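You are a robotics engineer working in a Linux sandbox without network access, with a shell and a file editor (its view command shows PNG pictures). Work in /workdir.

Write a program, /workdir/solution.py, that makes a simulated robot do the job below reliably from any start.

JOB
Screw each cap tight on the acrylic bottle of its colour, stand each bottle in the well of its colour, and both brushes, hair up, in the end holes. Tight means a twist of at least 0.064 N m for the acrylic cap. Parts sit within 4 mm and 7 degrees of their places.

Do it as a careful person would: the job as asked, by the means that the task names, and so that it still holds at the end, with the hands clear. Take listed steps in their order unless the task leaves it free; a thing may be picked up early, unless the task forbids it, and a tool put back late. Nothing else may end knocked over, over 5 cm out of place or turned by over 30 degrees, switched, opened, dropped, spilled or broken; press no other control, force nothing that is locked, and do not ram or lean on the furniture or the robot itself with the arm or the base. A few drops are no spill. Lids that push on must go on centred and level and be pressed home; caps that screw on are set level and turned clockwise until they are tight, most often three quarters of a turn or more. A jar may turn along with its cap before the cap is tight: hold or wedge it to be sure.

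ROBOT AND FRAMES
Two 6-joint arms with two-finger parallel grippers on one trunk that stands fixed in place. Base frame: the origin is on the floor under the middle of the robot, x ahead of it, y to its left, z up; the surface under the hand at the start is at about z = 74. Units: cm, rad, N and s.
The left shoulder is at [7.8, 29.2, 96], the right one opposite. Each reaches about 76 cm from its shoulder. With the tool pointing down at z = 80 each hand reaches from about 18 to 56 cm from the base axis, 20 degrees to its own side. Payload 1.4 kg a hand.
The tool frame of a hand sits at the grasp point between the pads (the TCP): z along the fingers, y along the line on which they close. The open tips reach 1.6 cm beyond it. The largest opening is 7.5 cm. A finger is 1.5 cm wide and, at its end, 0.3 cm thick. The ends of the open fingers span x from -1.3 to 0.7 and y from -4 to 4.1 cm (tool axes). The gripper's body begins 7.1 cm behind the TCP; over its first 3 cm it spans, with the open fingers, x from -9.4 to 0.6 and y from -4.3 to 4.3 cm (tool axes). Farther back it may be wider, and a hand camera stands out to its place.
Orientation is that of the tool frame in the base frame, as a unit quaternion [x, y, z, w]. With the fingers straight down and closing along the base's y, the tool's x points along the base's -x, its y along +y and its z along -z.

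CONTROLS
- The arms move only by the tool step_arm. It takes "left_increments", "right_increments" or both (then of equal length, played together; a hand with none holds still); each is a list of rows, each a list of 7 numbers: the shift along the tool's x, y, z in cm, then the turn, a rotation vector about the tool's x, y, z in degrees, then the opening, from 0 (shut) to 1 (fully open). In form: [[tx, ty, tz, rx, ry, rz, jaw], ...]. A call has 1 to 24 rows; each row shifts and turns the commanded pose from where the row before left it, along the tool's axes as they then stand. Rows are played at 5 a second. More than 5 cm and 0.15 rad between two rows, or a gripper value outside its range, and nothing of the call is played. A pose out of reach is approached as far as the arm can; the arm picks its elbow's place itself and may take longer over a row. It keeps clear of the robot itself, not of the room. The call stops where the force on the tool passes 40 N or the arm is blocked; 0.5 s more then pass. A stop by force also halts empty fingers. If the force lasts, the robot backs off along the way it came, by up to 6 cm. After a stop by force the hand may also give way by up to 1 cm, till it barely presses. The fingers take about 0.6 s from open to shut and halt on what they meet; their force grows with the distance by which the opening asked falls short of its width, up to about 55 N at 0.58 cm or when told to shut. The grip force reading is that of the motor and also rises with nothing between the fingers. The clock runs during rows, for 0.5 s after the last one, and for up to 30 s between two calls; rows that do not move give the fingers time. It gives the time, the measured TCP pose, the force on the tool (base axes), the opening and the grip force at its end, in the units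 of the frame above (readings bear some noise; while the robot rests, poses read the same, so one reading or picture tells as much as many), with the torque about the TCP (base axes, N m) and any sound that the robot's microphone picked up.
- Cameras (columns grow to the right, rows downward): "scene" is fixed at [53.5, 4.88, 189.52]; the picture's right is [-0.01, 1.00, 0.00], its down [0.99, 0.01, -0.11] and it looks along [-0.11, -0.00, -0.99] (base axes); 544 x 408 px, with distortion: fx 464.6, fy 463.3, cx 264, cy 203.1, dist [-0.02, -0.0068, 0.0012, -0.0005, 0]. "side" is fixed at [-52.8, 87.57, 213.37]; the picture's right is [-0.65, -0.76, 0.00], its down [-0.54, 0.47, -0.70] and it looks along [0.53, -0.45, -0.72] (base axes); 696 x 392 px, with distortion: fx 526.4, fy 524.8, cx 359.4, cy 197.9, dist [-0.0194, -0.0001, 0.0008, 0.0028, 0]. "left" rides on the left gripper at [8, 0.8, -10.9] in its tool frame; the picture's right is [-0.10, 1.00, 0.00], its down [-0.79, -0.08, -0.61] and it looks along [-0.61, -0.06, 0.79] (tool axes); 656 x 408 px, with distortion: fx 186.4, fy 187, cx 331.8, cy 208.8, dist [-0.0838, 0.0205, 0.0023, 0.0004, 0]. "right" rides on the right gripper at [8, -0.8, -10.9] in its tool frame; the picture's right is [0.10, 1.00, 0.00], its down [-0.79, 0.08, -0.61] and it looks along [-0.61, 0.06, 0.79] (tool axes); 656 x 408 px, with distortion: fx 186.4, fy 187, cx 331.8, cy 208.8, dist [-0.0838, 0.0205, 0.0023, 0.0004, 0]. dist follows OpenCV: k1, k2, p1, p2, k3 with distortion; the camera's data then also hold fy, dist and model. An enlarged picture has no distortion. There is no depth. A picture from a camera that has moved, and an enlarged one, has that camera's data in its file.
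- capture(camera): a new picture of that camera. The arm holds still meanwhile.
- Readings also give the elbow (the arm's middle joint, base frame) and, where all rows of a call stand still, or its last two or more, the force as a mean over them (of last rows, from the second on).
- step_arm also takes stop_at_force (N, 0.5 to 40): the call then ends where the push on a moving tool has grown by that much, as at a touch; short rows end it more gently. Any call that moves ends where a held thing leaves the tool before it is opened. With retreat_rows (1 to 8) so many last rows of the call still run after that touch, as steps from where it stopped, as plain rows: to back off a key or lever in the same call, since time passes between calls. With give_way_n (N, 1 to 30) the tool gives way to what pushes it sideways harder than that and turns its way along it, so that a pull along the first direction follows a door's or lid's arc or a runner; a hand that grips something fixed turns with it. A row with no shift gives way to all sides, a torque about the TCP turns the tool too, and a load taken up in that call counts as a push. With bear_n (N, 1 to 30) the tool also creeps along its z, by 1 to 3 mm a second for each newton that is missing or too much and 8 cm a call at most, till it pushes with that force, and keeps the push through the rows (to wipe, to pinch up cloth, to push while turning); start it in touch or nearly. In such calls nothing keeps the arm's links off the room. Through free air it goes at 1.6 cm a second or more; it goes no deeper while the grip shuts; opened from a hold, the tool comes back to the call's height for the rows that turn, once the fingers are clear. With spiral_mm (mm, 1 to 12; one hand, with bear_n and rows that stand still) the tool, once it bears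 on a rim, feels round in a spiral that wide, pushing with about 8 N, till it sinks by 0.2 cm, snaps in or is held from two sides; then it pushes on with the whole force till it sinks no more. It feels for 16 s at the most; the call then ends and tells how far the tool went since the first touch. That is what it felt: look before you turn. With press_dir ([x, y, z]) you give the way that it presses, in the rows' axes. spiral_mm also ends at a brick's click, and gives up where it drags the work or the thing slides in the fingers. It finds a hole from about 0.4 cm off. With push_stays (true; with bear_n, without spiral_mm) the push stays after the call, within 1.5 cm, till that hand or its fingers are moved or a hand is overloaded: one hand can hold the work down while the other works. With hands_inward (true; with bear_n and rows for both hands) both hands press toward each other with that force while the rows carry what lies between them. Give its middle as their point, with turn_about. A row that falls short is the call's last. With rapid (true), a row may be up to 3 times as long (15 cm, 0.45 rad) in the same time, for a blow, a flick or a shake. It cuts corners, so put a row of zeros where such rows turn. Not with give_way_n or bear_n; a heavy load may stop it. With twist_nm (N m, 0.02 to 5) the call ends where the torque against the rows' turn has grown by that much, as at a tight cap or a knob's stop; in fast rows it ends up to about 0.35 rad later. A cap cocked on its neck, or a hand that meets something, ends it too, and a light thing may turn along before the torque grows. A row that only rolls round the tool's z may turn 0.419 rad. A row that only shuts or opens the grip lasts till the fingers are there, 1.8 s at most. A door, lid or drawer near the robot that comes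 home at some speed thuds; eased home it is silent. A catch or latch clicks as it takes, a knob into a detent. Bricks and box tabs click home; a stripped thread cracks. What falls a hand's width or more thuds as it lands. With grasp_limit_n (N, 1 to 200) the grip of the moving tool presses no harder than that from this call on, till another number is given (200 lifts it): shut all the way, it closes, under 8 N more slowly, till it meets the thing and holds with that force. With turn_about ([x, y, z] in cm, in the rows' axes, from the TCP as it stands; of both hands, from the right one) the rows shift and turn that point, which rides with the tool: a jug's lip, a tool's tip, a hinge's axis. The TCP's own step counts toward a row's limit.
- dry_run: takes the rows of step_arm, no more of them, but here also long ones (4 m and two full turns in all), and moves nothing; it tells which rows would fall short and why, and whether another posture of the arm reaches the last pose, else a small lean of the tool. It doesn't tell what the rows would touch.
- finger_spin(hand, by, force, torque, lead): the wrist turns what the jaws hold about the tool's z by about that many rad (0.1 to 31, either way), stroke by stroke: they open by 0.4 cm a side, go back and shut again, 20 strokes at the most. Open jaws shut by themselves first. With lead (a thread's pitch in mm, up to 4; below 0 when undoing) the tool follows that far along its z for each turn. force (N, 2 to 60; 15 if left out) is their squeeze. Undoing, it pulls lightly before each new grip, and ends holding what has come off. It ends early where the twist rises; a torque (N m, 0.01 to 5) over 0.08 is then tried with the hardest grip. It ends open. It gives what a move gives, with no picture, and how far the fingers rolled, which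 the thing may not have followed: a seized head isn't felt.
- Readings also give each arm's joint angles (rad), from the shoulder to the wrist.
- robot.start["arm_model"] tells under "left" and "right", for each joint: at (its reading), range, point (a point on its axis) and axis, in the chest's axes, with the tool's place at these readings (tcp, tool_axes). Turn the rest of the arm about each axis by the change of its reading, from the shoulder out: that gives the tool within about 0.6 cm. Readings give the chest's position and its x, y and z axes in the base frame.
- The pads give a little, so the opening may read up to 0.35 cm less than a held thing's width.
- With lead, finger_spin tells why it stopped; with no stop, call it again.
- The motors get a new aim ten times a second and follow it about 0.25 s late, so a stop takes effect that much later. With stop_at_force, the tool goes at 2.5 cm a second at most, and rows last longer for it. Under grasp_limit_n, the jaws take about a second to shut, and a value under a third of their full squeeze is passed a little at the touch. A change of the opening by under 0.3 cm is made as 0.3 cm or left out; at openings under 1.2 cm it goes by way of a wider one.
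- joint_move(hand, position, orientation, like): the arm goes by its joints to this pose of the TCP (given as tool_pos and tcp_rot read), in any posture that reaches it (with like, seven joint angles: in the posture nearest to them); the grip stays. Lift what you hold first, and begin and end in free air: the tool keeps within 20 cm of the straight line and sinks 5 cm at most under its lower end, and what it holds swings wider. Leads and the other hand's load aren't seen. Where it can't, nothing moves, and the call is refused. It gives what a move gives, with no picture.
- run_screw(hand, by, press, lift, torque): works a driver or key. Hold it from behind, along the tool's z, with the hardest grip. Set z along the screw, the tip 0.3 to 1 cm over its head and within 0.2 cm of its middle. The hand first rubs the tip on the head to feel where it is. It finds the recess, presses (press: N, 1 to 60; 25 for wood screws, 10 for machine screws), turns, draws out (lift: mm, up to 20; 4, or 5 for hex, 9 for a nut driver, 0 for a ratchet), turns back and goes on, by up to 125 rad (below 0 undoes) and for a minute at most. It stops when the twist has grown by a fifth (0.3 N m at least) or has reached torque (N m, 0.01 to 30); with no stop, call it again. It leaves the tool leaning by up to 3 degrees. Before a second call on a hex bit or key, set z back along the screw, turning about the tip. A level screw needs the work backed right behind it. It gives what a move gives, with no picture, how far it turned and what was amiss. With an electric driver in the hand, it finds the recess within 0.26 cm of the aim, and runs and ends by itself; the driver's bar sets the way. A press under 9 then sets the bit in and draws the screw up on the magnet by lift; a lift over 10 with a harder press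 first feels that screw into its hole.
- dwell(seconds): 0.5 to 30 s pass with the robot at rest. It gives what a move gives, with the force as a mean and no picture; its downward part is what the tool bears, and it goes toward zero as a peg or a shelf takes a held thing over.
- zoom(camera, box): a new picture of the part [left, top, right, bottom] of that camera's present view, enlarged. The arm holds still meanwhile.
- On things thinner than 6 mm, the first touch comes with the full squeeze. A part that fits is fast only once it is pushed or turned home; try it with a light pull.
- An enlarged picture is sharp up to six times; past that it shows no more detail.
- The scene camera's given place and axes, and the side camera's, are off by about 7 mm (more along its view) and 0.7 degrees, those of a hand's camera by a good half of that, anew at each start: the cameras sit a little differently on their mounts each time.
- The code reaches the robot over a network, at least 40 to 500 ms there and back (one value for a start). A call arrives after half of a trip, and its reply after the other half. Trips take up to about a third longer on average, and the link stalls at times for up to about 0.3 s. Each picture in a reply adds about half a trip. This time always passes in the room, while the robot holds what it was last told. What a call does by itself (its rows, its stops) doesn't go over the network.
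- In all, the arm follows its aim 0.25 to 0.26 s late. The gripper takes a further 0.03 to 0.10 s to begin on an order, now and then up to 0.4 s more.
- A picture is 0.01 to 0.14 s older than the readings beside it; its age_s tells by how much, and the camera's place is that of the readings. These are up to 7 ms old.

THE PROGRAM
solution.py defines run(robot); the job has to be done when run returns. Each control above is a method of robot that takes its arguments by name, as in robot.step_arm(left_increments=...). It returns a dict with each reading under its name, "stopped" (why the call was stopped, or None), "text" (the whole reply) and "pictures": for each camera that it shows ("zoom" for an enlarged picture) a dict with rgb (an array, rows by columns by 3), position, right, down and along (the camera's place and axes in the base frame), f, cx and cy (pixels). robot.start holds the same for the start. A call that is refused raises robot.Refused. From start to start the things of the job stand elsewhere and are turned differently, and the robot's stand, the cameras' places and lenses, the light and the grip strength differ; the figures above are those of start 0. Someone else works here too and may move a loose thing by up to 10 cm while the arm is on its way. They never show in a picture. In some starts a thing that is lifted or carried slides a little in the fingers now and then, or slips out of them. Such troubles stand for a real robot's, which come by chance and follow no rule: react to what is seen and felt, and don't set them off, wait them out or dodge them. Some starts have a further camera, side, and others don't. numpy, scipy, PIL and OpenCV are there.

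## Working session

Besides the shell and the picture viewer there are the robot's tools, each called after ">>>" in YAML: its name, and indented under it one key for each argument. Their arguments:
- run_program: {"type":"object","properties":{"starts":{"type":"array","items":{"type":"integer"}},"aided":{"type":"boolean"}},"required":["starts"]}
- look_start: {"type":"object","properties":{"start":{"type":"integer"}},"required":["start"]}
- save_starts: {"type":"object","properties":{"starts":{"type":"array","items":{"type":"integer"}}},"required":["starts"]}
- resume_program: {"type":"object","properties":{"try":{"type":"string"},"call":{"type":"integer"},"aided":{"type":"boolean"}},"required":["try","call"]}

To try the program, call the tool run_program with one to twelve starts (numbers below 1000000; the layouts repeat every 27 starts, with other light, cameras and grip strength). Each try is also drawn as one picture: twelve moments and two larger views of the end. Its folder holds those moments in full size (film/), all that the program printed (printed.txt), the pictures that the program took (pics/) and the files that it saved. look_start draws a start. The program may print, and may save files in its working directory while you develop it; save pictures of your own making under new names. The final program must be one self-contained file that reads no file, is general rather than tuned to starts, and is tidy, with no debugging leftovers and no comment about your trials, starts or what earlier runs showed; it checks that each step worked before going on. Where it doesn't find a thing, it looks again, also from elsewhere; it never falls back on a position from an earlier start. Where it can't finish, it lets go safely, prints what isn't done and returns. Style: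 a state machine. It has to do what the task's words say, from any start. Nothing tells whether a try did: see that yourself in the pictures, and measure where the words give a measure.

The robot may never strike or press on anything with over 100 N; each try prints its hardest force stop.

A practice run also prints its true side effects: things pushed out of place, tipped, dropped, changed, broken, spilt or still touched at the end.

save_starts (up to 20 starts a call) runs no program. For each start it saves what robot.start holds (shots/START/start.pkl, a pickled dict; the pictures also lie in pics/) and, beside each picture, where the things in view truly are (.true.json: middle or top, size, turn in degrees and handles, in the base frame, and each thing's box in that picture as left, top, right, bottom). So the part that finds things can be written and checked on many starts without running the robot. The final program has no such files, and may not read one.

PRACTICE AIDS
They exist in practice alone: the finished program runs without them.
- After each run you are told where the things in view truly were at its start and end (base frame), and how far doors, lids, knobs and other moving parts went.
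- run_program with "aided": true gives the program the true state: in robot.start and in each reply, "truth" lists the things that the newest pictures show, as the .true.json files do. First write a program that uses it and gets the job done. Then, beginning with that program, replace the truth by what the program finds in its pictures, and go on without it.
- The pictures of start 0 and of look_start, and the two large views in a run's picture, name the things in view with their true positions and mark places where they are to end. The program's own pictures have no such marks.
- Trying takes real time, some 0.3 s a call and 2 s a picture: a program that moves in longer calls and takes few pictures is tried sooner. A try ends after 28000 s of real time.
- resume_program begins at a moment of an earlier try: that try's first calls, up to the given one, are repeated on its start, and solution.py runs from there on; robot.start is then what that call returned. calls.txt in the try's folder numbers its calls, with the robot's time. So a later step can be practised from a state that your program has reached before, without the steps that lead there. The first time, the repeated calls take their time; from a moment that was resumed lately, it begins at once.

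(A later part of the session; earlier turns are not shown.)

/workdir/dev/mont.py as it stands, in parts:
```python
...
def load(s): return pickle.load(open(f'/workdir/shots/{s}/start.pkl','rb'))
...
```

View /workdir/runs/036_start409/film.png

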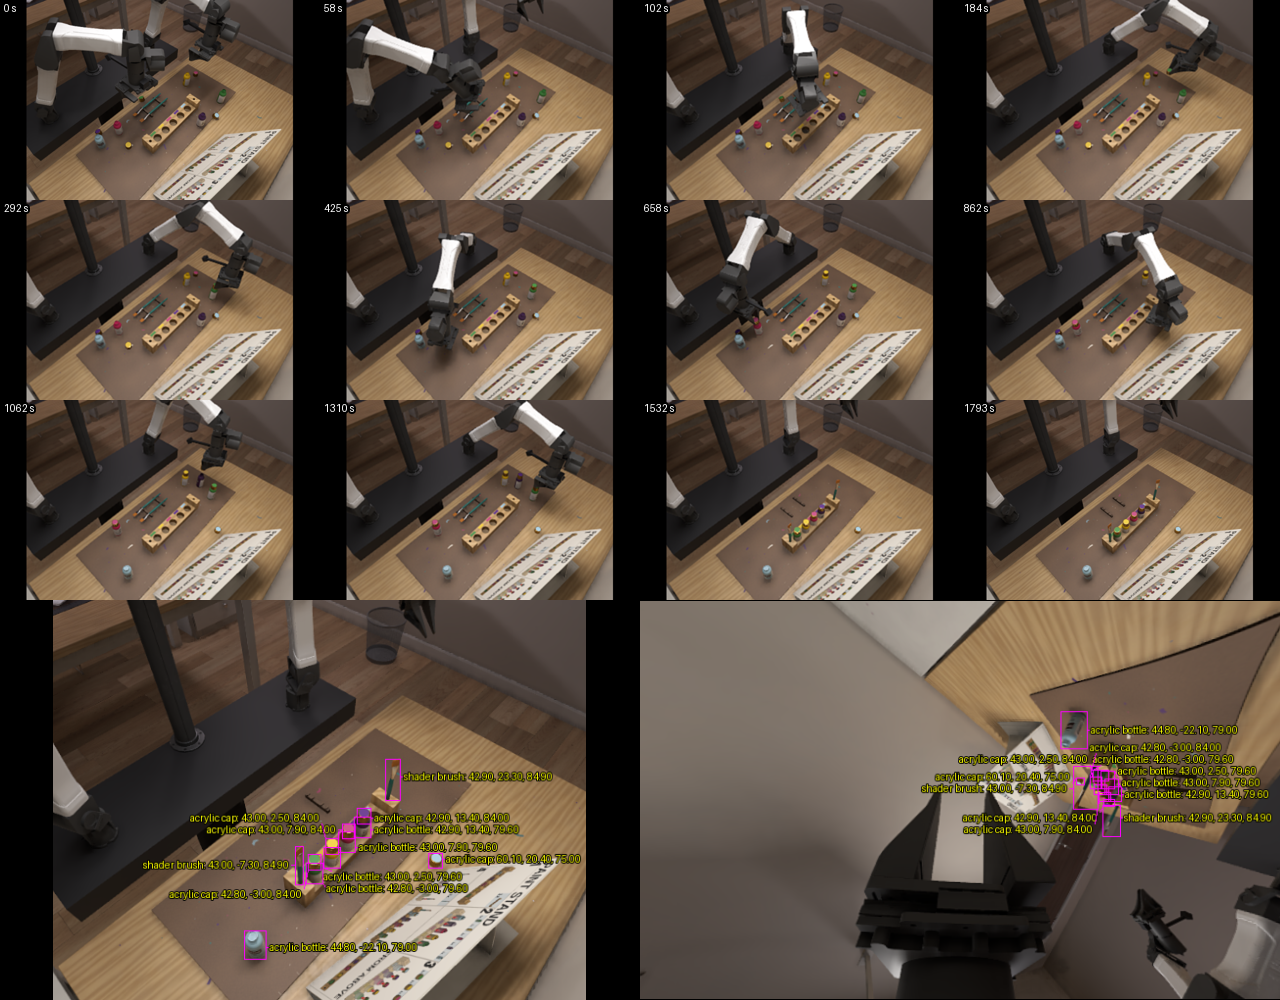

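```bash
cd /workdir; cat parts/50_things.py parts/60_scene.py
```

```text
# ------------------------------------------------------------------ things


class Shape:
    """A solid of revolution. Places on it are given as (height above its foot, radius)."""

    def __init__(self, name, profile, lines, bodies, painted, grips, rim=None):
        self.name, self.profile, self.bodies = name, np.array(profile), bodies
        self.painted = np.array(painted)        # places, each with the range of sines of elevation from which it shows
        self.rim = rim                          # the height of the cap's rim, if it is a bottle with its cap on
        self.length, self.radius = self.profile.max(0)
        self.grips = np.array(grips)            # height on the shape, depth along the tool's z, width, cost
        steps = np.diff(self.profile, axis=0)
        normals = unit(np.stack([-steps[:, 1], steps[:, 0]], 1))
        sides = [(*(corner + part * step), step[1] / step[0], way)
                 for corner, step in zip(self.profile, steps) if step[0] > 0.25 and corner[1] + step[1] > 0
                 for count in [int(step[0] / (0.2 + 0.04 * self.length)) + 1]
                 for part in (np.arange(count) + 0.5) / count for way in (-1, 1)]
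        rims = [(*corner, *before, *after, corner[0] in lines, angle)
                for corner, before, after in zip(self.profile[1:], normals, normals[1:])
                if corner[0] in lines or dot(before, after) < 0.97
                for angle in np.linspace(0, 2 * np.pi, int(10 + 14 * corner[1]), endpoint=False)]
        self.sides, self.rims = np.array(sides).T, np.array(rims).T

    def outline(self, middle, axis, eye):
        """Points on the silhouette and on lines of the surface, their tangents, and which ones face the eye."""
        middle, axis = middle[..., None, :], axis[..., None, :]
        foot = middle - axis * self.length / 2
        above = dot(eye - foot, axis)
        aside = eye - foot - above[..., None] * axis
        height, radius, slope, way = self.sides
        cosine = (radius + slope * (above - height)) / np.maximum(norm(aside), 1e-3)
        sine = way * np.sqrt(np.maximum(1 - cosine ** 2, 0))
        out = cosine.clip(-1, 1)[..., None] * unit(aside) + sine[..., None] * np.cross(axis, unit(aside))
        sides = foot + height[:, None] * axis + radius[:, None] * out, axis + slope[:, None] * out, np.abs(cosine) < 0.9

        height, radius, up_1, out_1, up_2, out_2, line, angle = self.rims
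        first, second = across(axis)
        cosine, sine = np.cos(angle)[:, None], np.sin(angle)[:, None]
        out = cosine * first + sine * second
        up, outward = above - height, dot(aside, out) - radius
        faces_1, faces_2 = up_1 * up + out_1 * outward, up_2 * up + out_2 * outward
        seen = (faces_1 * faces_2 < 0) | ((line > 0) & (np.minimum(faces_1, faces_2) > 0.25 * np.hypot(up, outward)))
        rims = foot + height[:, None] * axis + radius[:, None] * out, cosine * second - sine * first, seen
        return tuple(np.concatenate(pair, -1 if pair[0].dtype == bool else -2) for pair in zip(sides, rims))

    def paint_points(self, middle, axis, eye):
        """Points on the coloured parts, and which of them face the eye."""
        middle, axis = middle[..., None, :], axis[..., None, :]
        height, radius, lowest, highest = np.repeat(self.painted, 3, 0).T
        angle, elevation = np.tile([-1.0, 0, 1], len(self.painted))[:, None], dot(unit(eye - middle), axis)
        toward = unit(eye - middle - dot(eye - middle, axis)[..., None] * axis)
        out = np.cos(angle) * toward + np.sin(angle) * np.cross(axis, toward)
        return (middle + (height - self.length / 2)[:, None] * axis + radius[:, None] * out,
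                (elevation >= lowest) & (elevation <= highest))


BODY_PROFILE = [(0, 0), (0, 1.5), (0.3, 1.75), (6.4, 1.75), (6.95, 1.63), (7.4, 1.32), (7.68, 0.97)]
CAP_PROFILE = [(0, 0), (0, 1.41), (1.4, 1.41), (1.95, 1.35), (2.1, 1.21), (2.11, 1.16), (2.12, 0)]
BODY_PAINT = [(0.4, 1.75, -1, -0.05), (6.7, 1.67, -0.3, 1), (7.1, 1.48, -0.1, 1)]
LABEL_HEIGHTS = 0.82, 6.16              # the edges of a bottle's label, which is white on half of its round
SHOULDER = 7.15                         # the height at which a bottle's body ends, to the eye
CAP_SET, CAP_TIGHT = 8.33, 7.73         # height of a cap's rim on its bottle, at both ends of the thread
CAP_GRIP, BODY_GRIP = (1.35, 0.9, 2.8, 0), (5.6, 0.7, 3.5, 0)
TIP_DEPTH = 1.33                        # of a grip with the very tips, which can take a brush off the board


def bottle_with_cap(rim):
    return Shape("bottle", BODY_PROFILE + [(rim - 0.02, 0.97)] + [(rim + s, r) for s, r in CAP_PROFILE[1:]],
                 lines=[rim + 2.11], bodies=[(0, 7.4, 1.75), (7.4, rim + 2.15, 1.41)],
                 painted=BODY_PAINT + [(rim + 2.12, 0.6, 0.15, 1)],
                 grips=[(rim + 1.2, 0.9, 2.8, 0), BODY_GRIP], rim=rim)


CAP = Shape("cap", CAP_PROFILE, lines=[2.11], bodies=[(0, 2.12, 1.41)],
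            painted=[(2.12, 0.6, 0.15, 1), (2.12, -0.6, 0.15, 1)], grips=[CAP_GRIP, (1.5, 1.1, 2.8, 0.4)])
BOTTLE = Shape("bottle", BODY_PROFILE + [(8.8, 0.95), (8.81, 0.81), (8.82, 0)], lines=[8.81],
               bodies=[(0, 7.4, 1.75), (7.4, 8.8, 1.0)], painted=BODY_PAINT, grips=[BODY_GRIP, (4.2, 0.7, 3.5, 0)])
SCREWING = [bottle_with_cap(rim) for rim in np.linspace(CAP_SET, CAP_TIGHT, 4)]
LOOSE, CAPPED = SCREWING[0], SCREWING[-1]
BOTTLES = [BOTTLE, LOOSE, CAPPED]
BRUSH = Shape("brush", [(0, 0), (0.03, 0.15), (0.2, 0.3), (2.5, 0.4), (5, 0.47), (11, 0.53), (13.48, 0.47),
                        (13.5, 0.46), (15, 0.42), (19.5, 0)], lines=[13.48],
              bodies=[(0, 15.5, 0.5), (15.5, 19.5, 0.85)],
              painted=[(height, 0.15, -1, 1) for height in (0.6, 2, 3.5, 5, 8, 10.5, 12, 13)],
              grips=[(10.0, 0.8, 1.05, 0), (11.0, 0.8, 1.05, 0.1), (8.0, 0.8, 1.05, 0.1), (10.0, 1.2, 1.05, 0.4),
                     (10.0, TIP_DEPTH, 1.05, 0.8)])


@dataclass(eq=False)
class Thing:
    """A cap, bottle or brush. Its axis points from its foot to its top; `middle` is None while it is not found."""
    shape: Shape
    paint: int = None                   # the well that its colour belongs to
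    middle: np.ndarray = None
    axis: np.ndarray = None
    capping: bool = False               # a bottle's cap has been set on it, but is not yet known to be tight
    turned: float = 0.0                 # rad by which that cap has been turned since
    moves: int = 0
    failures: int = 0

    def __str__(self):
        return "a brush" if self.shape is BRUSH else f"the {self.shape.name} of well {self.paint + 1}"

    def update(self, seen):
        self.shape, self.middle, self.axis = seen.shape, seen.middle, seen.axis

    def looks(self):
        """The shapes that it may have by now."""
        return BOTTLES if self.capping else [self.shape]

    def shaped(self, shape):
        return replace(self, shape=shape).put(self.at(0), self.axis)

    def at(self, height):
        return self.middle + (np.asarray(height, float)[..., None] - self.shape.length / 2) * self.axis

    def put(self, foot, axis=UP):
        """The thing as it would be with its foot at a place."""
        return replace(self, middle=foot + axis * self.shape.length / 2, axis=axis)

    def carried(self, tcp, axes):
        """A thing given in tool axes, in the base frame."""
        return replace(self, middle=tcp + axes @ self.middle, axis=axes @ self.axis)

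    def seen_from(self, tcp, axes):
        return replace(self, middle=(self.middle - tcp) @ axes, axis=self.axis @ axes)

    def tilt(self):
        return angle_between(self.axis, UP)

    def is_askew(self):
        """Whether it is a cap that leans on an edge, and would drop onto its rim on a level place."""
        return self.shape is CAP and 0.1 < self.tilt() < 0.6

    def is_overturned(self):
        return self.shape is CAP and self.tilt() > 1.2

    def is_lying(self):
        """Whether it is a bottle or a brush that lies on its side."""
        return self.shape is not CAP and abs(self.axis[2]) < 0.55

    def righted(self):
        return replace(self, axis=UP) if self.is_askew() else self

    def distance(self, points):
        """Negative for points well inside the thing itself."""
        height = (points - self.at(0)) @ self.axis
        return norm(points - self.at(height)) - np.interp(height, *self.shape.profile.T, left=0, right=0) + 0.03

    def solids(self, margin=0.0):
        axes = np.column_stack([*across(self.axis), self.axis])
        return [Solid(self.at((low + high) / 2), axes, np.array([radius, radius, (high - low) / 2]) + margin, True)
                for low, high, radius in self.shape.bodies]

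    def balls(self):
        radius = max(self.shape.radius, 0.8)
        heights = np.linspace(0.5 * radius, self.shape.length - 0.5 * radius, int(self.shape.length / radius) + 1)
        return self.at(heights), np.full(len(heights), 1.1 * radius)

    def corners(self, margin):
        reach = self.shape.radius + margin
        return np.vstack([cube(end, reach) for end in self.at([self.shape.radius, min(self.shape.length - 1, 14)])])
# ------------------------------------------------------------------- scene

BOARD_HALF, BOARD_OFFSET = np.array([16.5, 40.0, 0.3]), -4.6
REST_HEIGHT, REST_BARS = 1.17, [4.1, 12.9]     # the rest on which the brushes lie, and where its bars cross them
BAR = np.array([(3.5, 0, 82.9), (13.05, 44.3, 3.3)])       # middle and half sizes of the bar that carries the arms
BAR_ROOM = np.array([[(3.5, 0, 82.2), (13.1, 44.5, 3.4)], [(3.5, 0, 83.85), (13.7, 44.5, 2.35)]])   # barred to them
BAR_SHADOW = 5.5                        # cm from the bar within which the board's edge is too faint to go by
CEILING = 86.0                          # above all that stands on the board, except for the brushes
MOST_FAILURES = 6                       # after so many, a thing is left alone
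EVERYWHERE = np.array([300.0, 300.0, 50.0])


class Scene:
    """What is known of the workplace."""

    def __init__(self, arms):
        self.arms, self.stand, self.board, self.hues, self.rests = arms, None, None, None, []
        self.caps = [Thing(CAP, paint) for paint in range(5)]
        self.bottles = [Thing(BOTTLE, paint) for paint in range(5)]
        self.brushes = [Thing(BRUSH), Thing(BRUSH)]
        self.lost = []                  # things as they were last known, if they have gone missing since the survey

    def things(self):
        """A cap that is on its bottle counts as part of it."""
        loose = [cap for cap, bottle in zip(self.caps, self.bottles) if bottle.shape is BOTTLE]
        return self.bottles + self.brushes + loose

    def missing(self):
        return [thing for thing in self.things() if thing.middle is None]

    def lose(self, thing):
        self.lost.append(replace(thing))
        thing.middle = None

    def usable(self):
        return [thing for thing in self.things() if thing.middle is not None and thing.failures < MOST_FAILURES]

    @contextmanager
    def hiding(self, things):
        """The scene as it would be without some things."""
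        places = [thing.middle for thing in things]
        for thing in things:
            thing.middle = None
        try:
            yield
        finally:
            for thing, place in zip(things, places):
                thing.middle = place

    def homes(self, thing):
        """Where the foot of a thing may be at the end."""
        return {CAPPED: self.stand.wells()[thing.paint or 0][None], BRUSH: self.stand.holes()}.get(thing.shape, [])

    def is_home(self, thing):
        return thing.middle is not None and thing.tilt() < 0.12 and any(
            norm(thing.at(0) - foot) < 0.9 for foot in self.homes(thing))

    def lay_rests(self):
        """Put in the bars of the rest under the brushes that lie on it."""
        for brush in self.brushes:
            if brush.middle is not None and brush.tilt() > 1.4 and brush.middle[2] > BOARD_Z + REST_HEIGHT \
                    and all(rest.distance(brush.at(REST_BARS)).min() > 1.0 for rest in self.rests):
                axes = about(2, np.arctan2(brush.axis[1], brush.axis[0]))
                self.rests += [Solid(bar * [1, 1, 0] + BOARD_Z * UP, axes, np.array([0.55, 2.4, 1.65]))
                               for bar in brush.at(REST_BARS)]

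    def lay_board(self):
        self.board = Solid(self.stand.at([BOARD_OFFSET, 0, -BOARD_HALF[2]]), self.stand.axes, BOARD_HALF)

    def on_board(self, x, y, z):
        return self.board.centre * [1, 1, 0] + np.stack(grid(x, y, z), 1) @ self.board.axes.T

    def inside_board(self, points):
        """How far points lie inside the board's rim."""
        return (BOARD_HALF - np.abs((points - self.board.centre) @ self.board.axes))[..., :2].min(-1)

    def support(self, points):
        return np.where(self.inside_board(points) > 0, BOARD_Z, TABLE_Z)

    def settled(self, thing):
        """A thing that stands about upright on the board or the table, or a brush that lies there, set exactly so."""
        if thing.shape is BRUSH and abs(thing.axis[2]) < 0.1:
            floors = self.support(thing.at(REST_BARS))
            if floors[0] == floors[1] and thing.middle[2] < floors[0] + REST_HEIGHT:
                return replace(thing, middle=np.append(thing.middle[:2], floors[0] + BRUSH.radius),
                               axis=unit(thing.axis * [1, 1, 0]))
        foot = thing.at(0) * [1, 1, 0] + self.support(thing.at(0)) * UP
        return thing.put(foot) if thing.tilt() < 0.1 and norm(foot - thing.at(0)) < 0.35 else thing

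    def bears(self, thing):
        """Whether a thing can stay as it is: on end, or with something under both halves and not sunk in."""
        points = thing.at(np.linspace(0.05, 0.95, 12) * thing.shape.length)
        gaps = np.min([solid.distance(points) for solid in self.solids([thing])], axis=0) - thing.shape.radius
        borne = max(gaps[:6].min(), gaps[6:].min()) < REST_HEIGHT + 0.6
        return abs(thing.axis[2]) > 0.95 or borne and (points[:, 2] - self.support(points)).min() > -0.4

    def bar(self):
        return Solid(BAR[0] + np.mean([arm.shift for arm in self.arms], axis=0), np.eye(3), BAR[1])

    def solids(self, without=()):
        """The table, all that stands on it, and the robot's bar above it."""
        found = [ceiling(TABLE_Z), self.bar()] + self.rests
        if self.stand is not None:
            found += [self.board] + self.stand.solids()
        return found + self.clutter(without)

    def clutter(self, without=()):
        return [solid for thing in self.things() if thing.middle is not None and thing not in without
                for solid in thing.solids()]

    def room_at(self, point):
        """How far a point is from anything known but the brushes' rest."""
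        return min(solid.distance(point) for solid in self.solids() if solid not in self.rests)

    def depth_of(self, goal):
        """How far the foot of a thing at a goal lies below the rim of a well, a hole or a neck."""
        return next(rise for rise in np.arange(0, 20, 0.05) if self.room_at(goal.at(0) + (rise + 0.02) * UP) > 0)

    def landmarks(self, eye):
        """Points on the edges of the stand and the board that an eye can see, and their tangents."""
        corners = self.on_board(*np.outer(BOARD_HALF[:2], [-1, 1]), BOARD_Z)[[0, 1, 3, 2, 0]]
        edges = [self.stand.edges(eye)]
        for start, end in zip(corners, corners[1:]):
            drop = (BOARD_Z - TABLE_Z) * UP * (np.cross(end - start, eye - start)[2] > 0)
            edges.append(straight_edge(start - drop, end - drop, int(norm(end - start))))
        points, tangents = (np.vstack(part) for part in zip(*edges))
        seen = in_sight(points, eye, self.solids()) & (self.bar().distance(points) > BAR_SHADOW)
        return points[seen], tangents[seen]

    def backdrop(self):
        """The space behind the board, where a leaflet or anything else may stand."""
        if self.board is None:
            return Solid(np.array([100.0, 0, 75]), np.eye(3), np.array([50.0, 150, 30]))
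        axes = self.board.axes @ about(1, 0.35)
        foot = self.on_board(BOARD_HALF[0] + 1.8, 0, TABLE_Z)[0]
        return Solid(foot + axes @ [40, 0, 14], axes, np.array([40.0, 150, 15]))

    def obstacles(self, arm, without=()):
        """All that an arm has to keep clear of while the other one is parked."""
        feet = [Solid(arm_root(side) + arm.shift - 12 * UP, np.eye(3), np.array([5.5, 5.5, height]), True)
                for side, height in ((arm.side, 17), (-arm.side, 28))]
        lost = [solid for thing in self.lost for solid in thing.solids()]
        return self.solids(without) + lost + feet + barred(arm) + [self.backdrop()]

    def other_arms(self, arm):
        return [Solid(centre, np.eye(3), np.full(3, radius), True)
                for other in self.arms if other is not arm and not other.parked
                for centre, radius in zip(*other.balls(other.q, other.gap)) if radius > 0.4]


def ceiling(height):
    return Solid(np.array([0, 0, height - EVERYWHERE[2]]), np.eye(3), EVERYWHERE)


def barred(arm):
    """The space round the bar that the robot keeps an arm out of."""
    return [Solid(middle + arm.shift, np.eye(3), half) for middle, half in BAR_ROOM]


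def clearance(arm, q, gap, solids, load=None):
    """For each set of joint angles, how near the arm comes to the solids; 2 stands for anything more."""
    centres, radii = arm.balls(q, gap, load)
    centres = np.ascontiguousarray(np.moveaxis(centres, -2, 0)).reshape(len(radii), -1, 3)
    gaps = np.full(centres.shape[1], 2.0)
    if len(gaps):
        low, high = centres.min(1) - radii[:, None] - 2, centres.max(1) + radii[:, None] + 2
        for solid in solids:
            reach = np.abs(solid.axes) @ solid.half
            near = np.all((low < solid.centre + reach) & (high > solid.centre - reach), -1)
            if near.any():
                gaps = np.minimum(gaps, (solid.distance(centres[near]) - radii[near, None]).min(0))
    return gaps.reshape(np.shape(q)[:-1])


def in_sight(points, eye, solids):
    steps = np.minimum(0.3 * 1.18 ** np.arange(30), 0.9 * norm(eye - points)[..., None])
    rays = points[..., None, :] + steps[..., None] * unit(eye - points)[..., None, :]
    clear = np.ones(points.shape[:-1], bool)
    for solid in solids:
        clear &= solid.distance(rays).min(-1) > -0.03
    return clear
```

```bash
cd /workdir; cat parts/80_finding.py parts/85_eyes.py
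```

```text
# ----------------------------------------------------------------- finding


def locate_camera(scene, view, spread, rng):
    """Correct a view's camera pose by the stand and the board; gives the number of edge points that agree."""
    points, tangents = scene.landmarks(view.place)
    near = (view.depth_of(points) > 3) & np.all(np.abs(view.project(points) / view.size - 0.5) < 0.7, 1)
    points, tangents, spread = points[near], tangents[near], np.repeat(spread, 3)

    def outline(correction, view):
        turn = from_vector(correction[..., :3])
        return (points - view.place - correction[..., None, 3:]) @ turn + view.place, tangents @ turn, near[near]

    if len(points) < 20:
        return 0
    guess = search_outline([view], outline, np.zeros(6), spread, rng, 1500)
    fit = max((fit_outline([view], outline, guess + np.append(np.zeros(3), slip), 1.5 * spread, prior=np.zeros(6))
               for slip in (scene.stand.slips() if spread[3] > 0.6 else np.zeros((1, 3)))), key=Fit.share)
    if fit.share() < 0.78 or fit.count() < 20:
        return 0
    view.axes, view.place = from_vector(fit.values[:3]) @ view.axes, view.place + fit.values[3:]
    view.covariance = fit.covariance
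    return fit.count()


def fit_stand(stand, view, solids, spread, rng):
    """The stand where a view with a known camera shows it, or None."""
    points, tangents = stand.edges(view.place)
    clear = in_sight(points, view.place, solids + stand.solids())

    def outline(pose, _):
        turn = inverse(about(2, pose[..., 3]))
        return (points - stand.origin) @ turn + stand.origin + pose[..., None, :3], tangents @ turn, clear

    spread = np.array([spread, spread, 0.1 if spread < 0.6 else 0.001, 0.05 * spread])
    guess = search_outline([view], outline, np.zeros(4), spread, rng, 1000)
    fit = max((fit_outline([view], outline, guess + np.append(slip, 0), spread)
               for slip in (stand.slips() if spread[0] > 0.6 else np.zeros((1, 3)))), key=Fit.share)
    x, y, z = stand.origin + fit.values[:3]
    return Stand(x, y, stand.yaw + fit.values[3], z) if fit.share() > 0.55 and fit.count() > 24 else None


@dataclass
class Sighting:
    """A thing fitted to pictures."""
    thing: Thing
    fit: Fit
    tint: np.ndarray                    # of its coloured parts
    painted: float                      # the share of these parts that has this tint
    strain: float                       # how far it is from where it was expected, in squared spreads

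    def fits(self):
        return self.fit.share() > 0.66 and self.fit.count() > 20

    def is_sure(self):
        """A cap that doesn't show its coloured top has to fit all the better."""
        share = self.fit.share()
        return self.fits() and (share > 0.8 if self.thing.is_overturned() else self.painted > min(0.7, 1.45 - share))

    def is_proof(self):
        """Whether it is enough to place a thing that was missing."""
        return self.is_sure() and self.fit.share() > 0.7 and self.fit.count() > 60

    def bears_out(self):
        """Whether it agrees with what was expected, if only faintly, as it does in a shadow."""
        return self.fit.share() > 0.55 and self.fit.count() > 20 and self.painted > 0.6 and self.strain < 4

    def is_screened(self):
        """Whether too little of it is in sight to tell anything."""
        return self.fit.shown.sum() < 28

    def is_absent(self):
        return not self.is_screened() and self.fit.share() < 0.5 and self.painted < 0.45

    def merit(self):
        evidence = self.fit.share() + 0.4 * self.painted + 0.03 * np.log(self.fit.count() + 1)
        return evidence - 0.008 * min(self.strain, 20)


def likeness(tints, tint=None):
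    """From 0 to 1, how plainly tints show a colour, or the colour of a given tint."""
    return np.clip((norm(tints) - 0.2) / 0.2, 0, 1) * (tint is None or unit(tints) @ unit(tint) > 0.9)


def label_shifts(thing, view):
    """For a bottle's outline, shifts from its foot to the plainer edge of the label, where that is white."""
    points = thing.shape.outline(thing.middle, thing.axis, view.place)[0]
    height = (points - thing.at(0)) @ thing.axis
    out, (low, high) = unit(points - thing.at(height)), LABEL_HEIGHTS
    pixels = view.project(thing.at([[high - 0.4], [high + 0.4]]) + thing.shape.radius * out)
    (label, shoulder), (bright, dark) = sample(view.tint, pixels), sample(view.softened, pixels)
    white = (norm(label - WHITE) < 0.22) & (norm(label - shoulder) > 0.15) & ((bright - dark).max(1) > 1.0)
    chosen = white & view.shows(pixels[0]) & (height < 0.35) & (dot(out, unit(view.place - points)) > 0.15)
    return (thing.at(low) + thing.shape.radius * out - points) * chosen[:, None] * (thing.shape.name == "bottle")


def fit_thing(thing, views, solids, spread, rng=None, side=None, slack=0.001):
    """Fit a thing to views. The spread is that of its two shifts sideways, of the one along it, and of its tilts."""
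    side = across(thing.axis)[0] if side is None else side
    frame, spread = np.array([side, np.cross(thing.axis, side), thing.axis]), np.array(spread)

    def pose(values):
        return thing.middle + values[..., :3] @ frame, unit(thing.axis + values[..., 3:] @ frame[:2])

    def outline(values, view):
        points, tangents, usable = thing.shape.outline(*pose(values), view.place)
        return points + shifts[view], tangents, usable & clear[view]

    shifts = {view: label_shifts(thing, view) for view in views}
    clear = {view: in_sight(thing.shape.outline(thing.middle, thing.axis, view.place)[0], view.place, solids + [thing])
             for view in views}
    guess = np.zeros(5) if rng is None else search_outline(views, outline, np.zeros(5), spread, rng, 750)
    fit = fit_outline(views, outline, guess, spread, (6, 4, 3, 2.5), np.zeros(5),
                      np.multiply(slack, [view.scale_at(thing.middle) for view in views]))
    middle, axis = pose(fit.values)
    tints = [np.zeros((1, 2))]
    for view in views:
        points, facing = thing.shape.paint_points(middle, axis, view.place)
        pixels = view.project(points)
        tints.append(sample(view.tint, pixels)[facing & view.shows(pixels) & in_sight(points, view.place, solids)])
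    tints = np.vstack(tints)
    tint = np.median(tints, axis=0)
    return Sighting(replace(thing, middle=middle, axis=axis), fit, tint, likeness(tints, tint).mean(),
                    np.sum((fit.values / spread) ** 2))


def resting_spread(thing, shift):
    """The spread for fitting a thing that rests on something and may be off by about a shift."""
    may_lean = thing.shape is CAP and shift > 0.5
    if abs(thing.axis[2]) > 0.995 and not may_lean:
        return shift, shift, 0.08, 0.008, 0.008
    if abs(thing.axis[2]) < 0.1:
        return shift, 0.15, shift, 0.03 + 1.5 * shift / thing.shape.length, 0.03
    return shift, shift, 0.25, 0.15, 0.15


def showing(views, point, most=7):
    """The views that show a point largest."""
    views = [view for view in views if view.shows(view.project(point), 6) and view.depth_of(point) > 3]
    views = sorted(views, key=lambda view: -view.scale_at(point))[:most]
    return [view for view in views if view.scale_at(point) > 0.45 * views[0].scale_at(point)]


def fit_resting(thing, views, solids, shift, rng):
    """Fit a thing that rests on something, leaving out the worst views where several others agree."""
    first = fit_thing(thing, views, solids, resting_spread(thing, shift), rng, slack=0.15)
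    good = [view for view, agrees in zip(views, first.fit.matched > 0.6 * first.fit.shown + 4) if agrees]
    if max(2, 0.4 * len(views)) <= len(good) < len(views):
        return fit_thing(first.thing, good, solids, resting_spread(thing, 0.2), slack=0.15)
    return first


def raised(scene, spots, height):
    return spots * [1, 1, 0] + np.outer(scene.support(spots) + height, UP)


def cap_poses(scene, shape, point, dropped):
    """Sets of middles and axes for a cap near a point: upright, askew on the board's rim, and as a fall leaves it."""
    spots = point + np.stack(grid(*[np.arange(-3, 4) * 0.4] * 2, 0), 1)
    outward = unit([-scene.inside_board(point + step) for step in np.eye(3)] + scene.inside_board(point))
    yield [(middle, UP) for middle in raised(scene, spots, shape.length / 2)]
    for slope in (0.25, 0.45):
        yield [(spot * [1, 1, 0] + (BOARD_Z + 0.95) * UP, unit(UP + slope * outward))
               for spot in spots[np.abs(scene.inside_board(spots)) < 1.6]]
    if dropped:
        yield [(middle, -UP) for middle in raised(scene, spots, shape.length / 2)]
        for azimuths in np.array_split(about(2, AZIMUTHS)[..., 0], 2):
            yield [(middle, axis) for middle in raised(scene, spots, shape.radius) for axis in azimuths]


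def long_poses(scene, shape, point, dropped):
    """The same for a bottle or a brush with a part near a point: on end, lying, and with one end on something."""
    if point[2] > BOARD_Z + 4:
        for spots in np.array_split(point + np.stack(grid(*[np.arange(-3, 4) * 0.25] * 2, 0), 1), 3):
            yield [(middle, UP) for middle in raised(scene, spots, shape.length / 2)]
            yield [(middle, -UP) for middle in raised(scene, spots, shape.length / 2) if dropped]
        return
    azimuths = about(2, degrees(0, 358, 2 if shape is BRUSH else 10))[..., 0]
    flat = [(0, 0), (REST_HEIGHT, 0)] if shape is BRUSH else [(0, 0)]
    sloping = [(abs(rise) / 2, rise / shape.length) for rise in (-5.5, -4, -2.3, 2.3, 4, 5.5) if dropped]
    coloured = np.array([1, 3, 5, 7, 9, 11, 13, 18.6] if shape is BRUSH else [0.4, 1, 3.5, 6.5, 7.2, 8])
    for ways in (flat, sloping):
        for offsets in np.array_split(shape.length / 2 - coloured, 3):
            yield [pose for lift, slope in ways for axes in [np.sqrt(1 - slope ** 2) * azimuths + slope * UP]
                   for offset in offsets
                   for pose in zip(raised(scene, point + offset * axes, shape.radius + lift), axes)]


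def likeliest(shape, poses, views, tint):
    """The one of some poses that suits the edges and a tint in the views best: its merit, and the thing."""
    merits = outline_merit(views, lambda trials, view: shape.outline(trials[:, 0], trials[:, 1], view.place), poses)
    for view in views:
        points, facing = shape.paint_points(poses[:, 0], poses[:, 1], view.place)
        pixels = view.project(points)
        shown = facing & view.shows(pixels)
        painted = (dot(shown, likeness(sample(view.tint, pixels), tint)) + 0.4) / (shown.sum(1) + 1)
        merits += 0.4 / len(views) * painted
    return merits.max(), Thing(shape, None, *poses[merits.argmax()])


def slid_along(scene, sighting, views, rng):
    """Sightings of a lying thing at the likeliest places along its line, either way round."""
    line = scene.settled(sighting.thing)
    for way in (1, -1):
        poses = np.array([(middle, way * line.axis) for middle in line.at(np.arange(0, line.shape.length, 0.2))])
        slid = likeliest(line.shape, poses, views, sighting.tint)[1]
        for shift, chance in ((0.15, None), (0.35, rng)):
            yield fit_resting(slid, showing(views, slid.middle) or views, scene.solids(), shift, chance)


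def best_sighting(scene, shapes, point, views, rng, dropped):
    """The thing that explains best what the views show at a point, or None."""
    views = showing(views, point)
    guesses = [likeliest(shape, np.array(poses), views, None) for shape in shapes if views
               for poses in (cap_poses if shape is CAP else long_poses)(scene, shape, point, dropped) if poses]
    guesses.sort(key=lambda guess: -guess[0])
    count, margin = (6, 0.25) if dropped else (4, 0.12)
    fits = (fit_resting(thing, views, scene.solids(), 0.35, rng)
            for merit, thing in guesses[:count] if merit > max(0.28, guesses[0][0] - margin))
    sightings = [sighting for sighting in fits if scene.bears(sighting.thing)]
    for _ in range(2):
        best = max(sightings, key=Sighting.merit, default=None)
        if best and best.thing.is_lying():
            sightings += [sighting for sighting in slid_along(scene, best, views, rng) if scene.bears(sighting.thing)]
    return max(filter(Sighting.is_proof, sightings), key=Sighting.merit, default=None)


def vivid_spots(scene, views, height):
    """Points at a height above the board where the views agree on a colour that nothing known explains."""
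    xs, ys = np.arange(-22, 27.1, 0.3), np.arange(-58, 58.1, 0.3)
    points = scene.on_board(xs, ys, BOARD_Z + height)
    votes, count = np.zeros(len(points)), 0.6
    known = [solid.centre + cube(0, 1) * (solid.half + 0.2) @ solid.axes.T
             for solid in scene.solids() if solid.half.max() < 30 and solid not in scene.rests]
    for view in views:
        mask = np.zeros(view.rgb.shape[:2], np.float32)
        for corners in known:
            if view.depth_of(corners).min() > 1:
                cv2.fillConvexPoly(mask, cv2.convexHull(view.project(corners).astype(np.int32)), 1)
        pixels = view.project(points)
        shown = view.shows(pixels) & (sample(mask, pixels) < 0.5)
        votes, count = votes + shown * likeness(sample(view.tint, pixels)), count + shown
    chart = cv2.GaussianBlur((votes / count).reshape(len(xs), len(ys)), (0, 0), 1.5 if height < 4 else 3.0)
    peaks = np.flatnonzero((chart == cv2.dilate(chart, np.ones((11, 11)))) & (chart > 0.36))
    spots, merits = points[peaks], chart.ravel()[peaks]
    return spots[np.argsort(-merits - (scene.inside_board(spots) > -2))][:40]


def paint_of(scene, tint):
    """The well whose mark has a tint, or None."""
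    cosines = scene.hues @ unit(tint)
    return int(cosines.argmax()) if cosines.max() > 0.85 and norm(tint) > 0.25 else None


def identify(scene, sighting):
    """The missing thing that a sighting shows, or None."""
    seen, paint = sighting.thing, paint_of(scene, sighting.tint)
    kind = {BRUSH: scene.brushes, CAP: scene.caps}.get(seen.shape, scene.bottles)
    missing = [thing for thing in scene.missing() if thing in kind]
    if seen.shape is BRUSH:
        return missing[0] if missing and norm(sighting.tint) > 0.3 else None
    if seen.is_overturned() and len(missing) == 1:
        return missing[0]
    return next((thing for thing in missing if thing.paint == paint), None)


def refit(scene, thing, views, rng=None, screens=()):
    """The best sighting of a known thing at its place, in any shape that it may have; None if no view shows it."""
    views = showing(views, thing.middle)
    return max((fit_resting(scene.settled(thing).shaped(shape), views, scene.solids([thing]) + list(screens), 0.25, rng)
                for shape in thing.looks() if views), key=Sighting.merit, default=None)


def review(scene, views, rng):
    """Check the known things against the views; those that are gone become missing."""
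    for thing in scene.things():
        sighting = thing.middle is not None and refit(scene, thing, views, rng)
        if sighting and sighting.is_sure():
            thing.update(sighting.thing)
        elif sighting and sighting.is_absent():
            thing.middle = None


def search(scene, views, rng, dropped):
    """Look for the missing things, maybe also as a fall leaves them; gives the vivid spots that stay unexplained."""
    for thing in scene.missing():
        for foot in scene.homes(thing):
            if scene.room_at(foot + 7.5 * UP) > 0:
                sighting = refit(scene, thing.put(foot), views, rng)
                if thing.middle is None and sighting and sighting.is_proof() and identify(scene, sighting) is thing:
                    thing.update(sighting.thing)
    spots = []
    for height, kinds in ((7.2, BOTTLES), (1.8, BOTTLES + [CAP, BRUSH])):
        for point in vivid_spots(scene, views, height):
            shapes = [shape for shape in kinds if any(shape in thing.looks() for thing in scene.missing())]
            if scene.room_at(point) > 0.5:
                sighting = best_sighting(scene, shapes, point, views, rng, dropped)
                thing = sighting and scene.room_at(sighting.thing.middle) > 0.3 and identify(scene, sighting)
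                if thing:
                    thing.update(scene.settled(sighting.thing))
                spots.append(point)
    return [point for point in spots if scene.room_at(point) > 1.5]
# ----------------------------------------------------------------- looking

STAND_COUNT = 130                       # edge points that make a view of the whole stand trustworthy


class Surveyor:
    """Moves the hands through free air, and uses the cameras to keep the scene up to date."""

    def __init__(self, robot):
        self.arms = [Arm(robot, name) for name in ("left", "right")]
        self.scene, self.overhead = Scene(self.arms), Camera(robot, "scene")
        self.rng = np.random.default_rng(0)

    def other(self, arm):
        return self.arms[arm is self.arms[0]]

    def travel(self, arm, goals, stride=3.0):
        """Go to the first of some sets of joint angles to which there is a way."""
        for goal in np.atleast_2d(goals)[:8]:
            path = route(self.scene, arm, goal)
            if path is not None:
                return arm.follow(path, stride)
        raise Trouble(f"no free way for the {arm.name} arm")

    def park(self, arm):
        if not arm.parked:
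            self.travel(arm, PARKED)
            arm.parked = True

    def park_both(self):
        for arm in sorted(self.arms, key=lambda arm: -arm.side * arm.pose()[0][1]):
            self.park(arm)

    def move(self, arm, goals, stride=3.0):
        """Travel with the other hand out of the way."""
        self.park(self.other(arm))
        if arm.parked:
            arm.anchor()                # a stop of the other arm resets this one's commanded pose, too
        self.travel(arm, goals, stride)

    def look_at(self, points, distances, earlier):
        """A picture of the points by the nearer hand, from another side than earlier ones; None if out of reach."""
        target = points.mean(0)
        arm = min(self.arms, key=lambda arm: norm(target - arm_root(arm.side)))
        q, eyes = viewpoints(self.scene, arm, target, distances, 0.55, self.rng)
        if not len(q):
            return None
        rays = unit(eyes - target)
        others = [unit(view.place - target) for view in earlier if view.shows(view.project(target))]
        novelty = np.min([np.full(len(q), 0.7)] + [angle_between(rays, other) for other in others], axis=0)
        self.move(arm, q[np.argsort(0.12 * norm(q - arm.q) - 0.6 * rays[:, 2] - novelty)])
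        return self.look_from(arm, points)

    def look_from(self, arm, points):
        """A picture by a hand's camera, whose pose is corrected by the landmarks in it."""
        view = arm.camera.look(points)
        if locate_camera(self.scene, view, (0.012, 0.35), self.rng):
            arm.note(view)
        return view

    def look_down(self, points):
        """A picture by the overhead camera, with the arms masked."""
        view = self.overhead.look(points)
        for arm in self.arms:
            joints = np.vstack([*forward(arm.side, arm.q)[2], arm.camera.pose_at(arm.q)[0]])
            view.hide(np.vstack([np.linspace(a, b, 9) for a, b in zip(joints, joints[1:])]), 6.5)
        return view

    def watch(self, arm, points):
        """A picture of the points by the other, parked hand, with the working arm masked."""
        view = self.other(arm).camera.look(points)
        centres, radii = arm.balls(arm.q, arm.gap)
        view.hide(centres, radii + 0.2)
        return view

    def stands_in_view(self, look):
        """Poses at which pictures show the stand, each with its picture."""
        for candidate in stand_candidates(look(np.stack(grid([20, 70], [-45, 45], BOARD_Z), 1))):
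            view = look(candidate.corners(3))
            stand = fit_stand(candidate, view, [], 0.8, self.rng)
            if stand:
                yield stand, view

    def find_stand(self):
        """Look for the stand on its board from above and, failing that, with each hand."""
        scene = self.scene
        for arm in [None] + self.arms:
            if arm:
                self.move(arm, backward(arm.side, np.array([30, 12 * arm.side, 112]), tool_axes(-0.3 * arm.side, 0.8)))
            for scene.stand, view in self.stands_in_view(arm.camera.look if arm else self.look_down):
                scene.lay_board()
                if locate_camera(scene, view, (0.012, 0.7), self.rng) > STAND_COUNT:
                    if not arm:
                        self.overhead.adopt(view)
                    return
            scene.stand = scene.board = None
        raise Trouble("the stand is not to be found")

    def follow_stand(self):
        """Find the stand anew if it has been moved on its board."""
        view = self.look_down(self.scene.stand.corners(3))
        if not fit_stand(self.scene.stand, view, self.scene.clutter(), 0.3, self.rng):
            self.scene.stand = next(self.stands_in_view(self.look_down), [self.scene.stand])[0]

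    def calibrate(self, arm):
        """Learn an arm's errors from pictures of the stand in many postures; gives the pictures."""
        stand, postures, views = self.scene.stand, [], []
        arm.errors, arm.stations = arm.USUAL_ERRORS, []
        for _ in range(16):
            target = stand.at([0, self.rng.uniform(-4, 4), DECK_HEIGHT])
            q, eyes = viewpoints(self.scene, arm, target, (21, 30), 0.6, self.rng)
            q = q[stand.local(eyes)[:, 0] < 4]
            if not len(q):
                continue
            apart = norm((q[:, None] - postures) * [2, 1, 1, 1, 1.5, 0.7]).min(1) if postures else -norm(q - q.mean(0))
            self.move(arm, q[np.argsort(-apart)])
            postures.append(arm.q)
            view = arm.camera.look(stand.corners(4 if len(views) < 2 else 2))
            if locate_camera(self.scene, view, (0.015, 0.4) if views else (0.05, 1.5), self.rng) > STAND_COUNT:
                views.append(view)
                arm.note(view)
                if arm.calibrate() < 2.5 and len(views) >= 8:
                    return views
        raise Trouble(f"the {arm.name} hand's camera doesn't make out the stand")

    def sweep(self):
        """Pictures of the board and the table round it, from above and by both hands."""
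        scene, views = self.scene, []
        self.park_both()
        self.follow_stand()
        for arm in self.arms:
            self.look_from(arm, scene.stand.corners(2))
        tiles = [self.look_down(scene.on_board([x - 14, x + 14], [y - 16, y + 16], BOARD_Z))
                 for x, y in zip(*grid([-10, 10], [-42, -14, 14, 42]))]
        for view in tiles:
            locate_camera(scene, view, (0.002, 0.15), self.rng)
        for y, x in zip(*grid([-42, -21, 0, 21, 42], [-9, 9])):
            view = self.look_at(scene.on_board([x - 13, x + 13], [y - 13, y + 13], BOARD_Z + 2), (26, 33), views)
            views += [view] if view else []
        return tiles + views

    def survey(self, views=()):
        """Check all known things and look for the others; where a spot stays unclear, from nearer by."""
        scene, views = self.scene, list(views) + self.sweep()
        for arm in self.arms:
            arm.calibrate()
        review(scene, views, self.rng)
        scene.lost = []
        for spot in search(scene, views, self.rng, any(thing.failures for thing in scene.things()))[:6]:
            if scene.missing() and scene.room_at(spot) > 1.5:
                near = []
                for _ in range(3):
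                    near += filter(None, [self.look_at(cube(spot, 7), (20, 26), near)])
                search(scene, near, self.rng, True)
        if scene.missing():
            search(scene, views, self.rng, True)
```

```bash
cd /workdir; ls shots | head -80 | tr '\n' ' '; echo; python3 - <<'P'
import json,glob,os
seen={}
for d in sorted(glob.glob('shots/*'),key=lambda s:int(os.path.basename(s))):
    n=int(os.path.basename(d))
    for f in glob.glob(d+'/**/*.true.json',recursive=True):
        j=json.load(open(f))
        items=j if isinstance(j,list) else j.get('things',j)
        for it in items:
            if not isinstance(it,dict): continue
            nm=it.get('name')
            if nm in('acrylic bottle','acrylic cap','shader brush','paint stand'): continue
            seen.setdefault(n%27,{}).setdefault(nm,(it.get('middle') or it.get('top'),it.get('size'),it.get('turn') or it.get('turned')))
for k in sorted(seen): print(k,seen[k])
P
ls runs/036_start409 | head; ls runs/036_start409/pics | wc -l; cat runs/036_start409/printed.txt
```

```text
0 1 10 11 12 13 14 15 16 17 18 19 2 20 21 22 23 24 25 26 27 28 29 3 30 31 32 33 34 35 36 37 38 39 4 5 6 7 8 9 
0 {'painting board': (None, [80.0, 33.0, 2.3], None)}
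1 {'painting board': (None, [80.0, 33.0, 2.3], None)}
2 {'painting board': (None, [80.0, 33.0, 2.3], None)}
3 {'painting board': (None, [80.0, 33.0, 2.3], None)}
4 {'painting board': (None, [80.0, 33.0, 2.3], None), 'paint stand leaflet': (None, [42.0, 19.3, 26.5], None)}
5 {'painting board': (None, [80.0, 33.0, 2.3], None)}
6 {'painting board': (None, [80.0, 33.0, 2.3], None), 'paint stand leaflet': (None, [42.0, 19.3, 26.5], None)}
7 {'painting board': (None, [80.0, 33.0, 2.3], None)}
8 {'painting board': (None, [80.0, 33.0, 2.3], None)}
9 {'painting board': (None, [80.0, 33.0, 2.3], None)}
10 {'painting board': (None, [80.0, 33.0, 2.3], None)}
11 {'painting board': (None, [80.0, 33.0, 2.3], None)}
12 {'painting board': (None, [80.0, 33.0, 2.3], None)}
13 {'painting board': (None, [80.0, 33.0, 2.3], None)}
14 {'painting board': (None, [80.0, 33.0, 2.3], None)}
15 {'painting board': (None, [80.0, 33.0, 2.3], None)}
16 {'painting board': (None, [80.0, 33.0, 2.3], None)}
17 {'painting board': (None, [80.0, 33.0, 2.3], None)}
18 {'painting board': (None, [80.0, 33.0, 2.3], None)}
19 {'painting board': (None, [80.0, 33.0, 2.3], None)}
20 {'painting board': (None, [80.0, 33.0, 2.3], None)}
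21 {'painting board': (None, [80.0, 33.0, 2.3], None), 'paint stand leaflet': (None, [42.0, 19.3, 26.5], None)}
22 {'painting board': (None, [80.0, 33.0, 2.3], None)}
23 {'painting board': (None, [80.0, 33.0, 2.3], None), 'paint stand leaflet': (None, [42.0, 19.3, 26.5], None)}
24 {'painting board': (None, [80.0, 33.0, 2.3], None)}
25 {'painting board': (None, [80.0, 33.0, 2.3], None), 'paint stand leaflet': (None, [42.0, 19.3, 26.5], None)}
26 {'painting board': (None, [80.0, 33.0, 2.3], None), 'paint stand leaflet': (None, [42.0, 19.3, 26.5], None)}
calls.txt
film
film.png
pics
printed.txt
solution.py
656
PICK: the cap of well 5 is not to be seen where it should be
PLACE: the left arm was stopped: stopped in row 5 (left hand): the held thing left the tool; the commanded pose is now the measured one
Not done: the cap on the bottle of well 5 is not tight.
Not done: the bottle of well 5 is not in its place.
```

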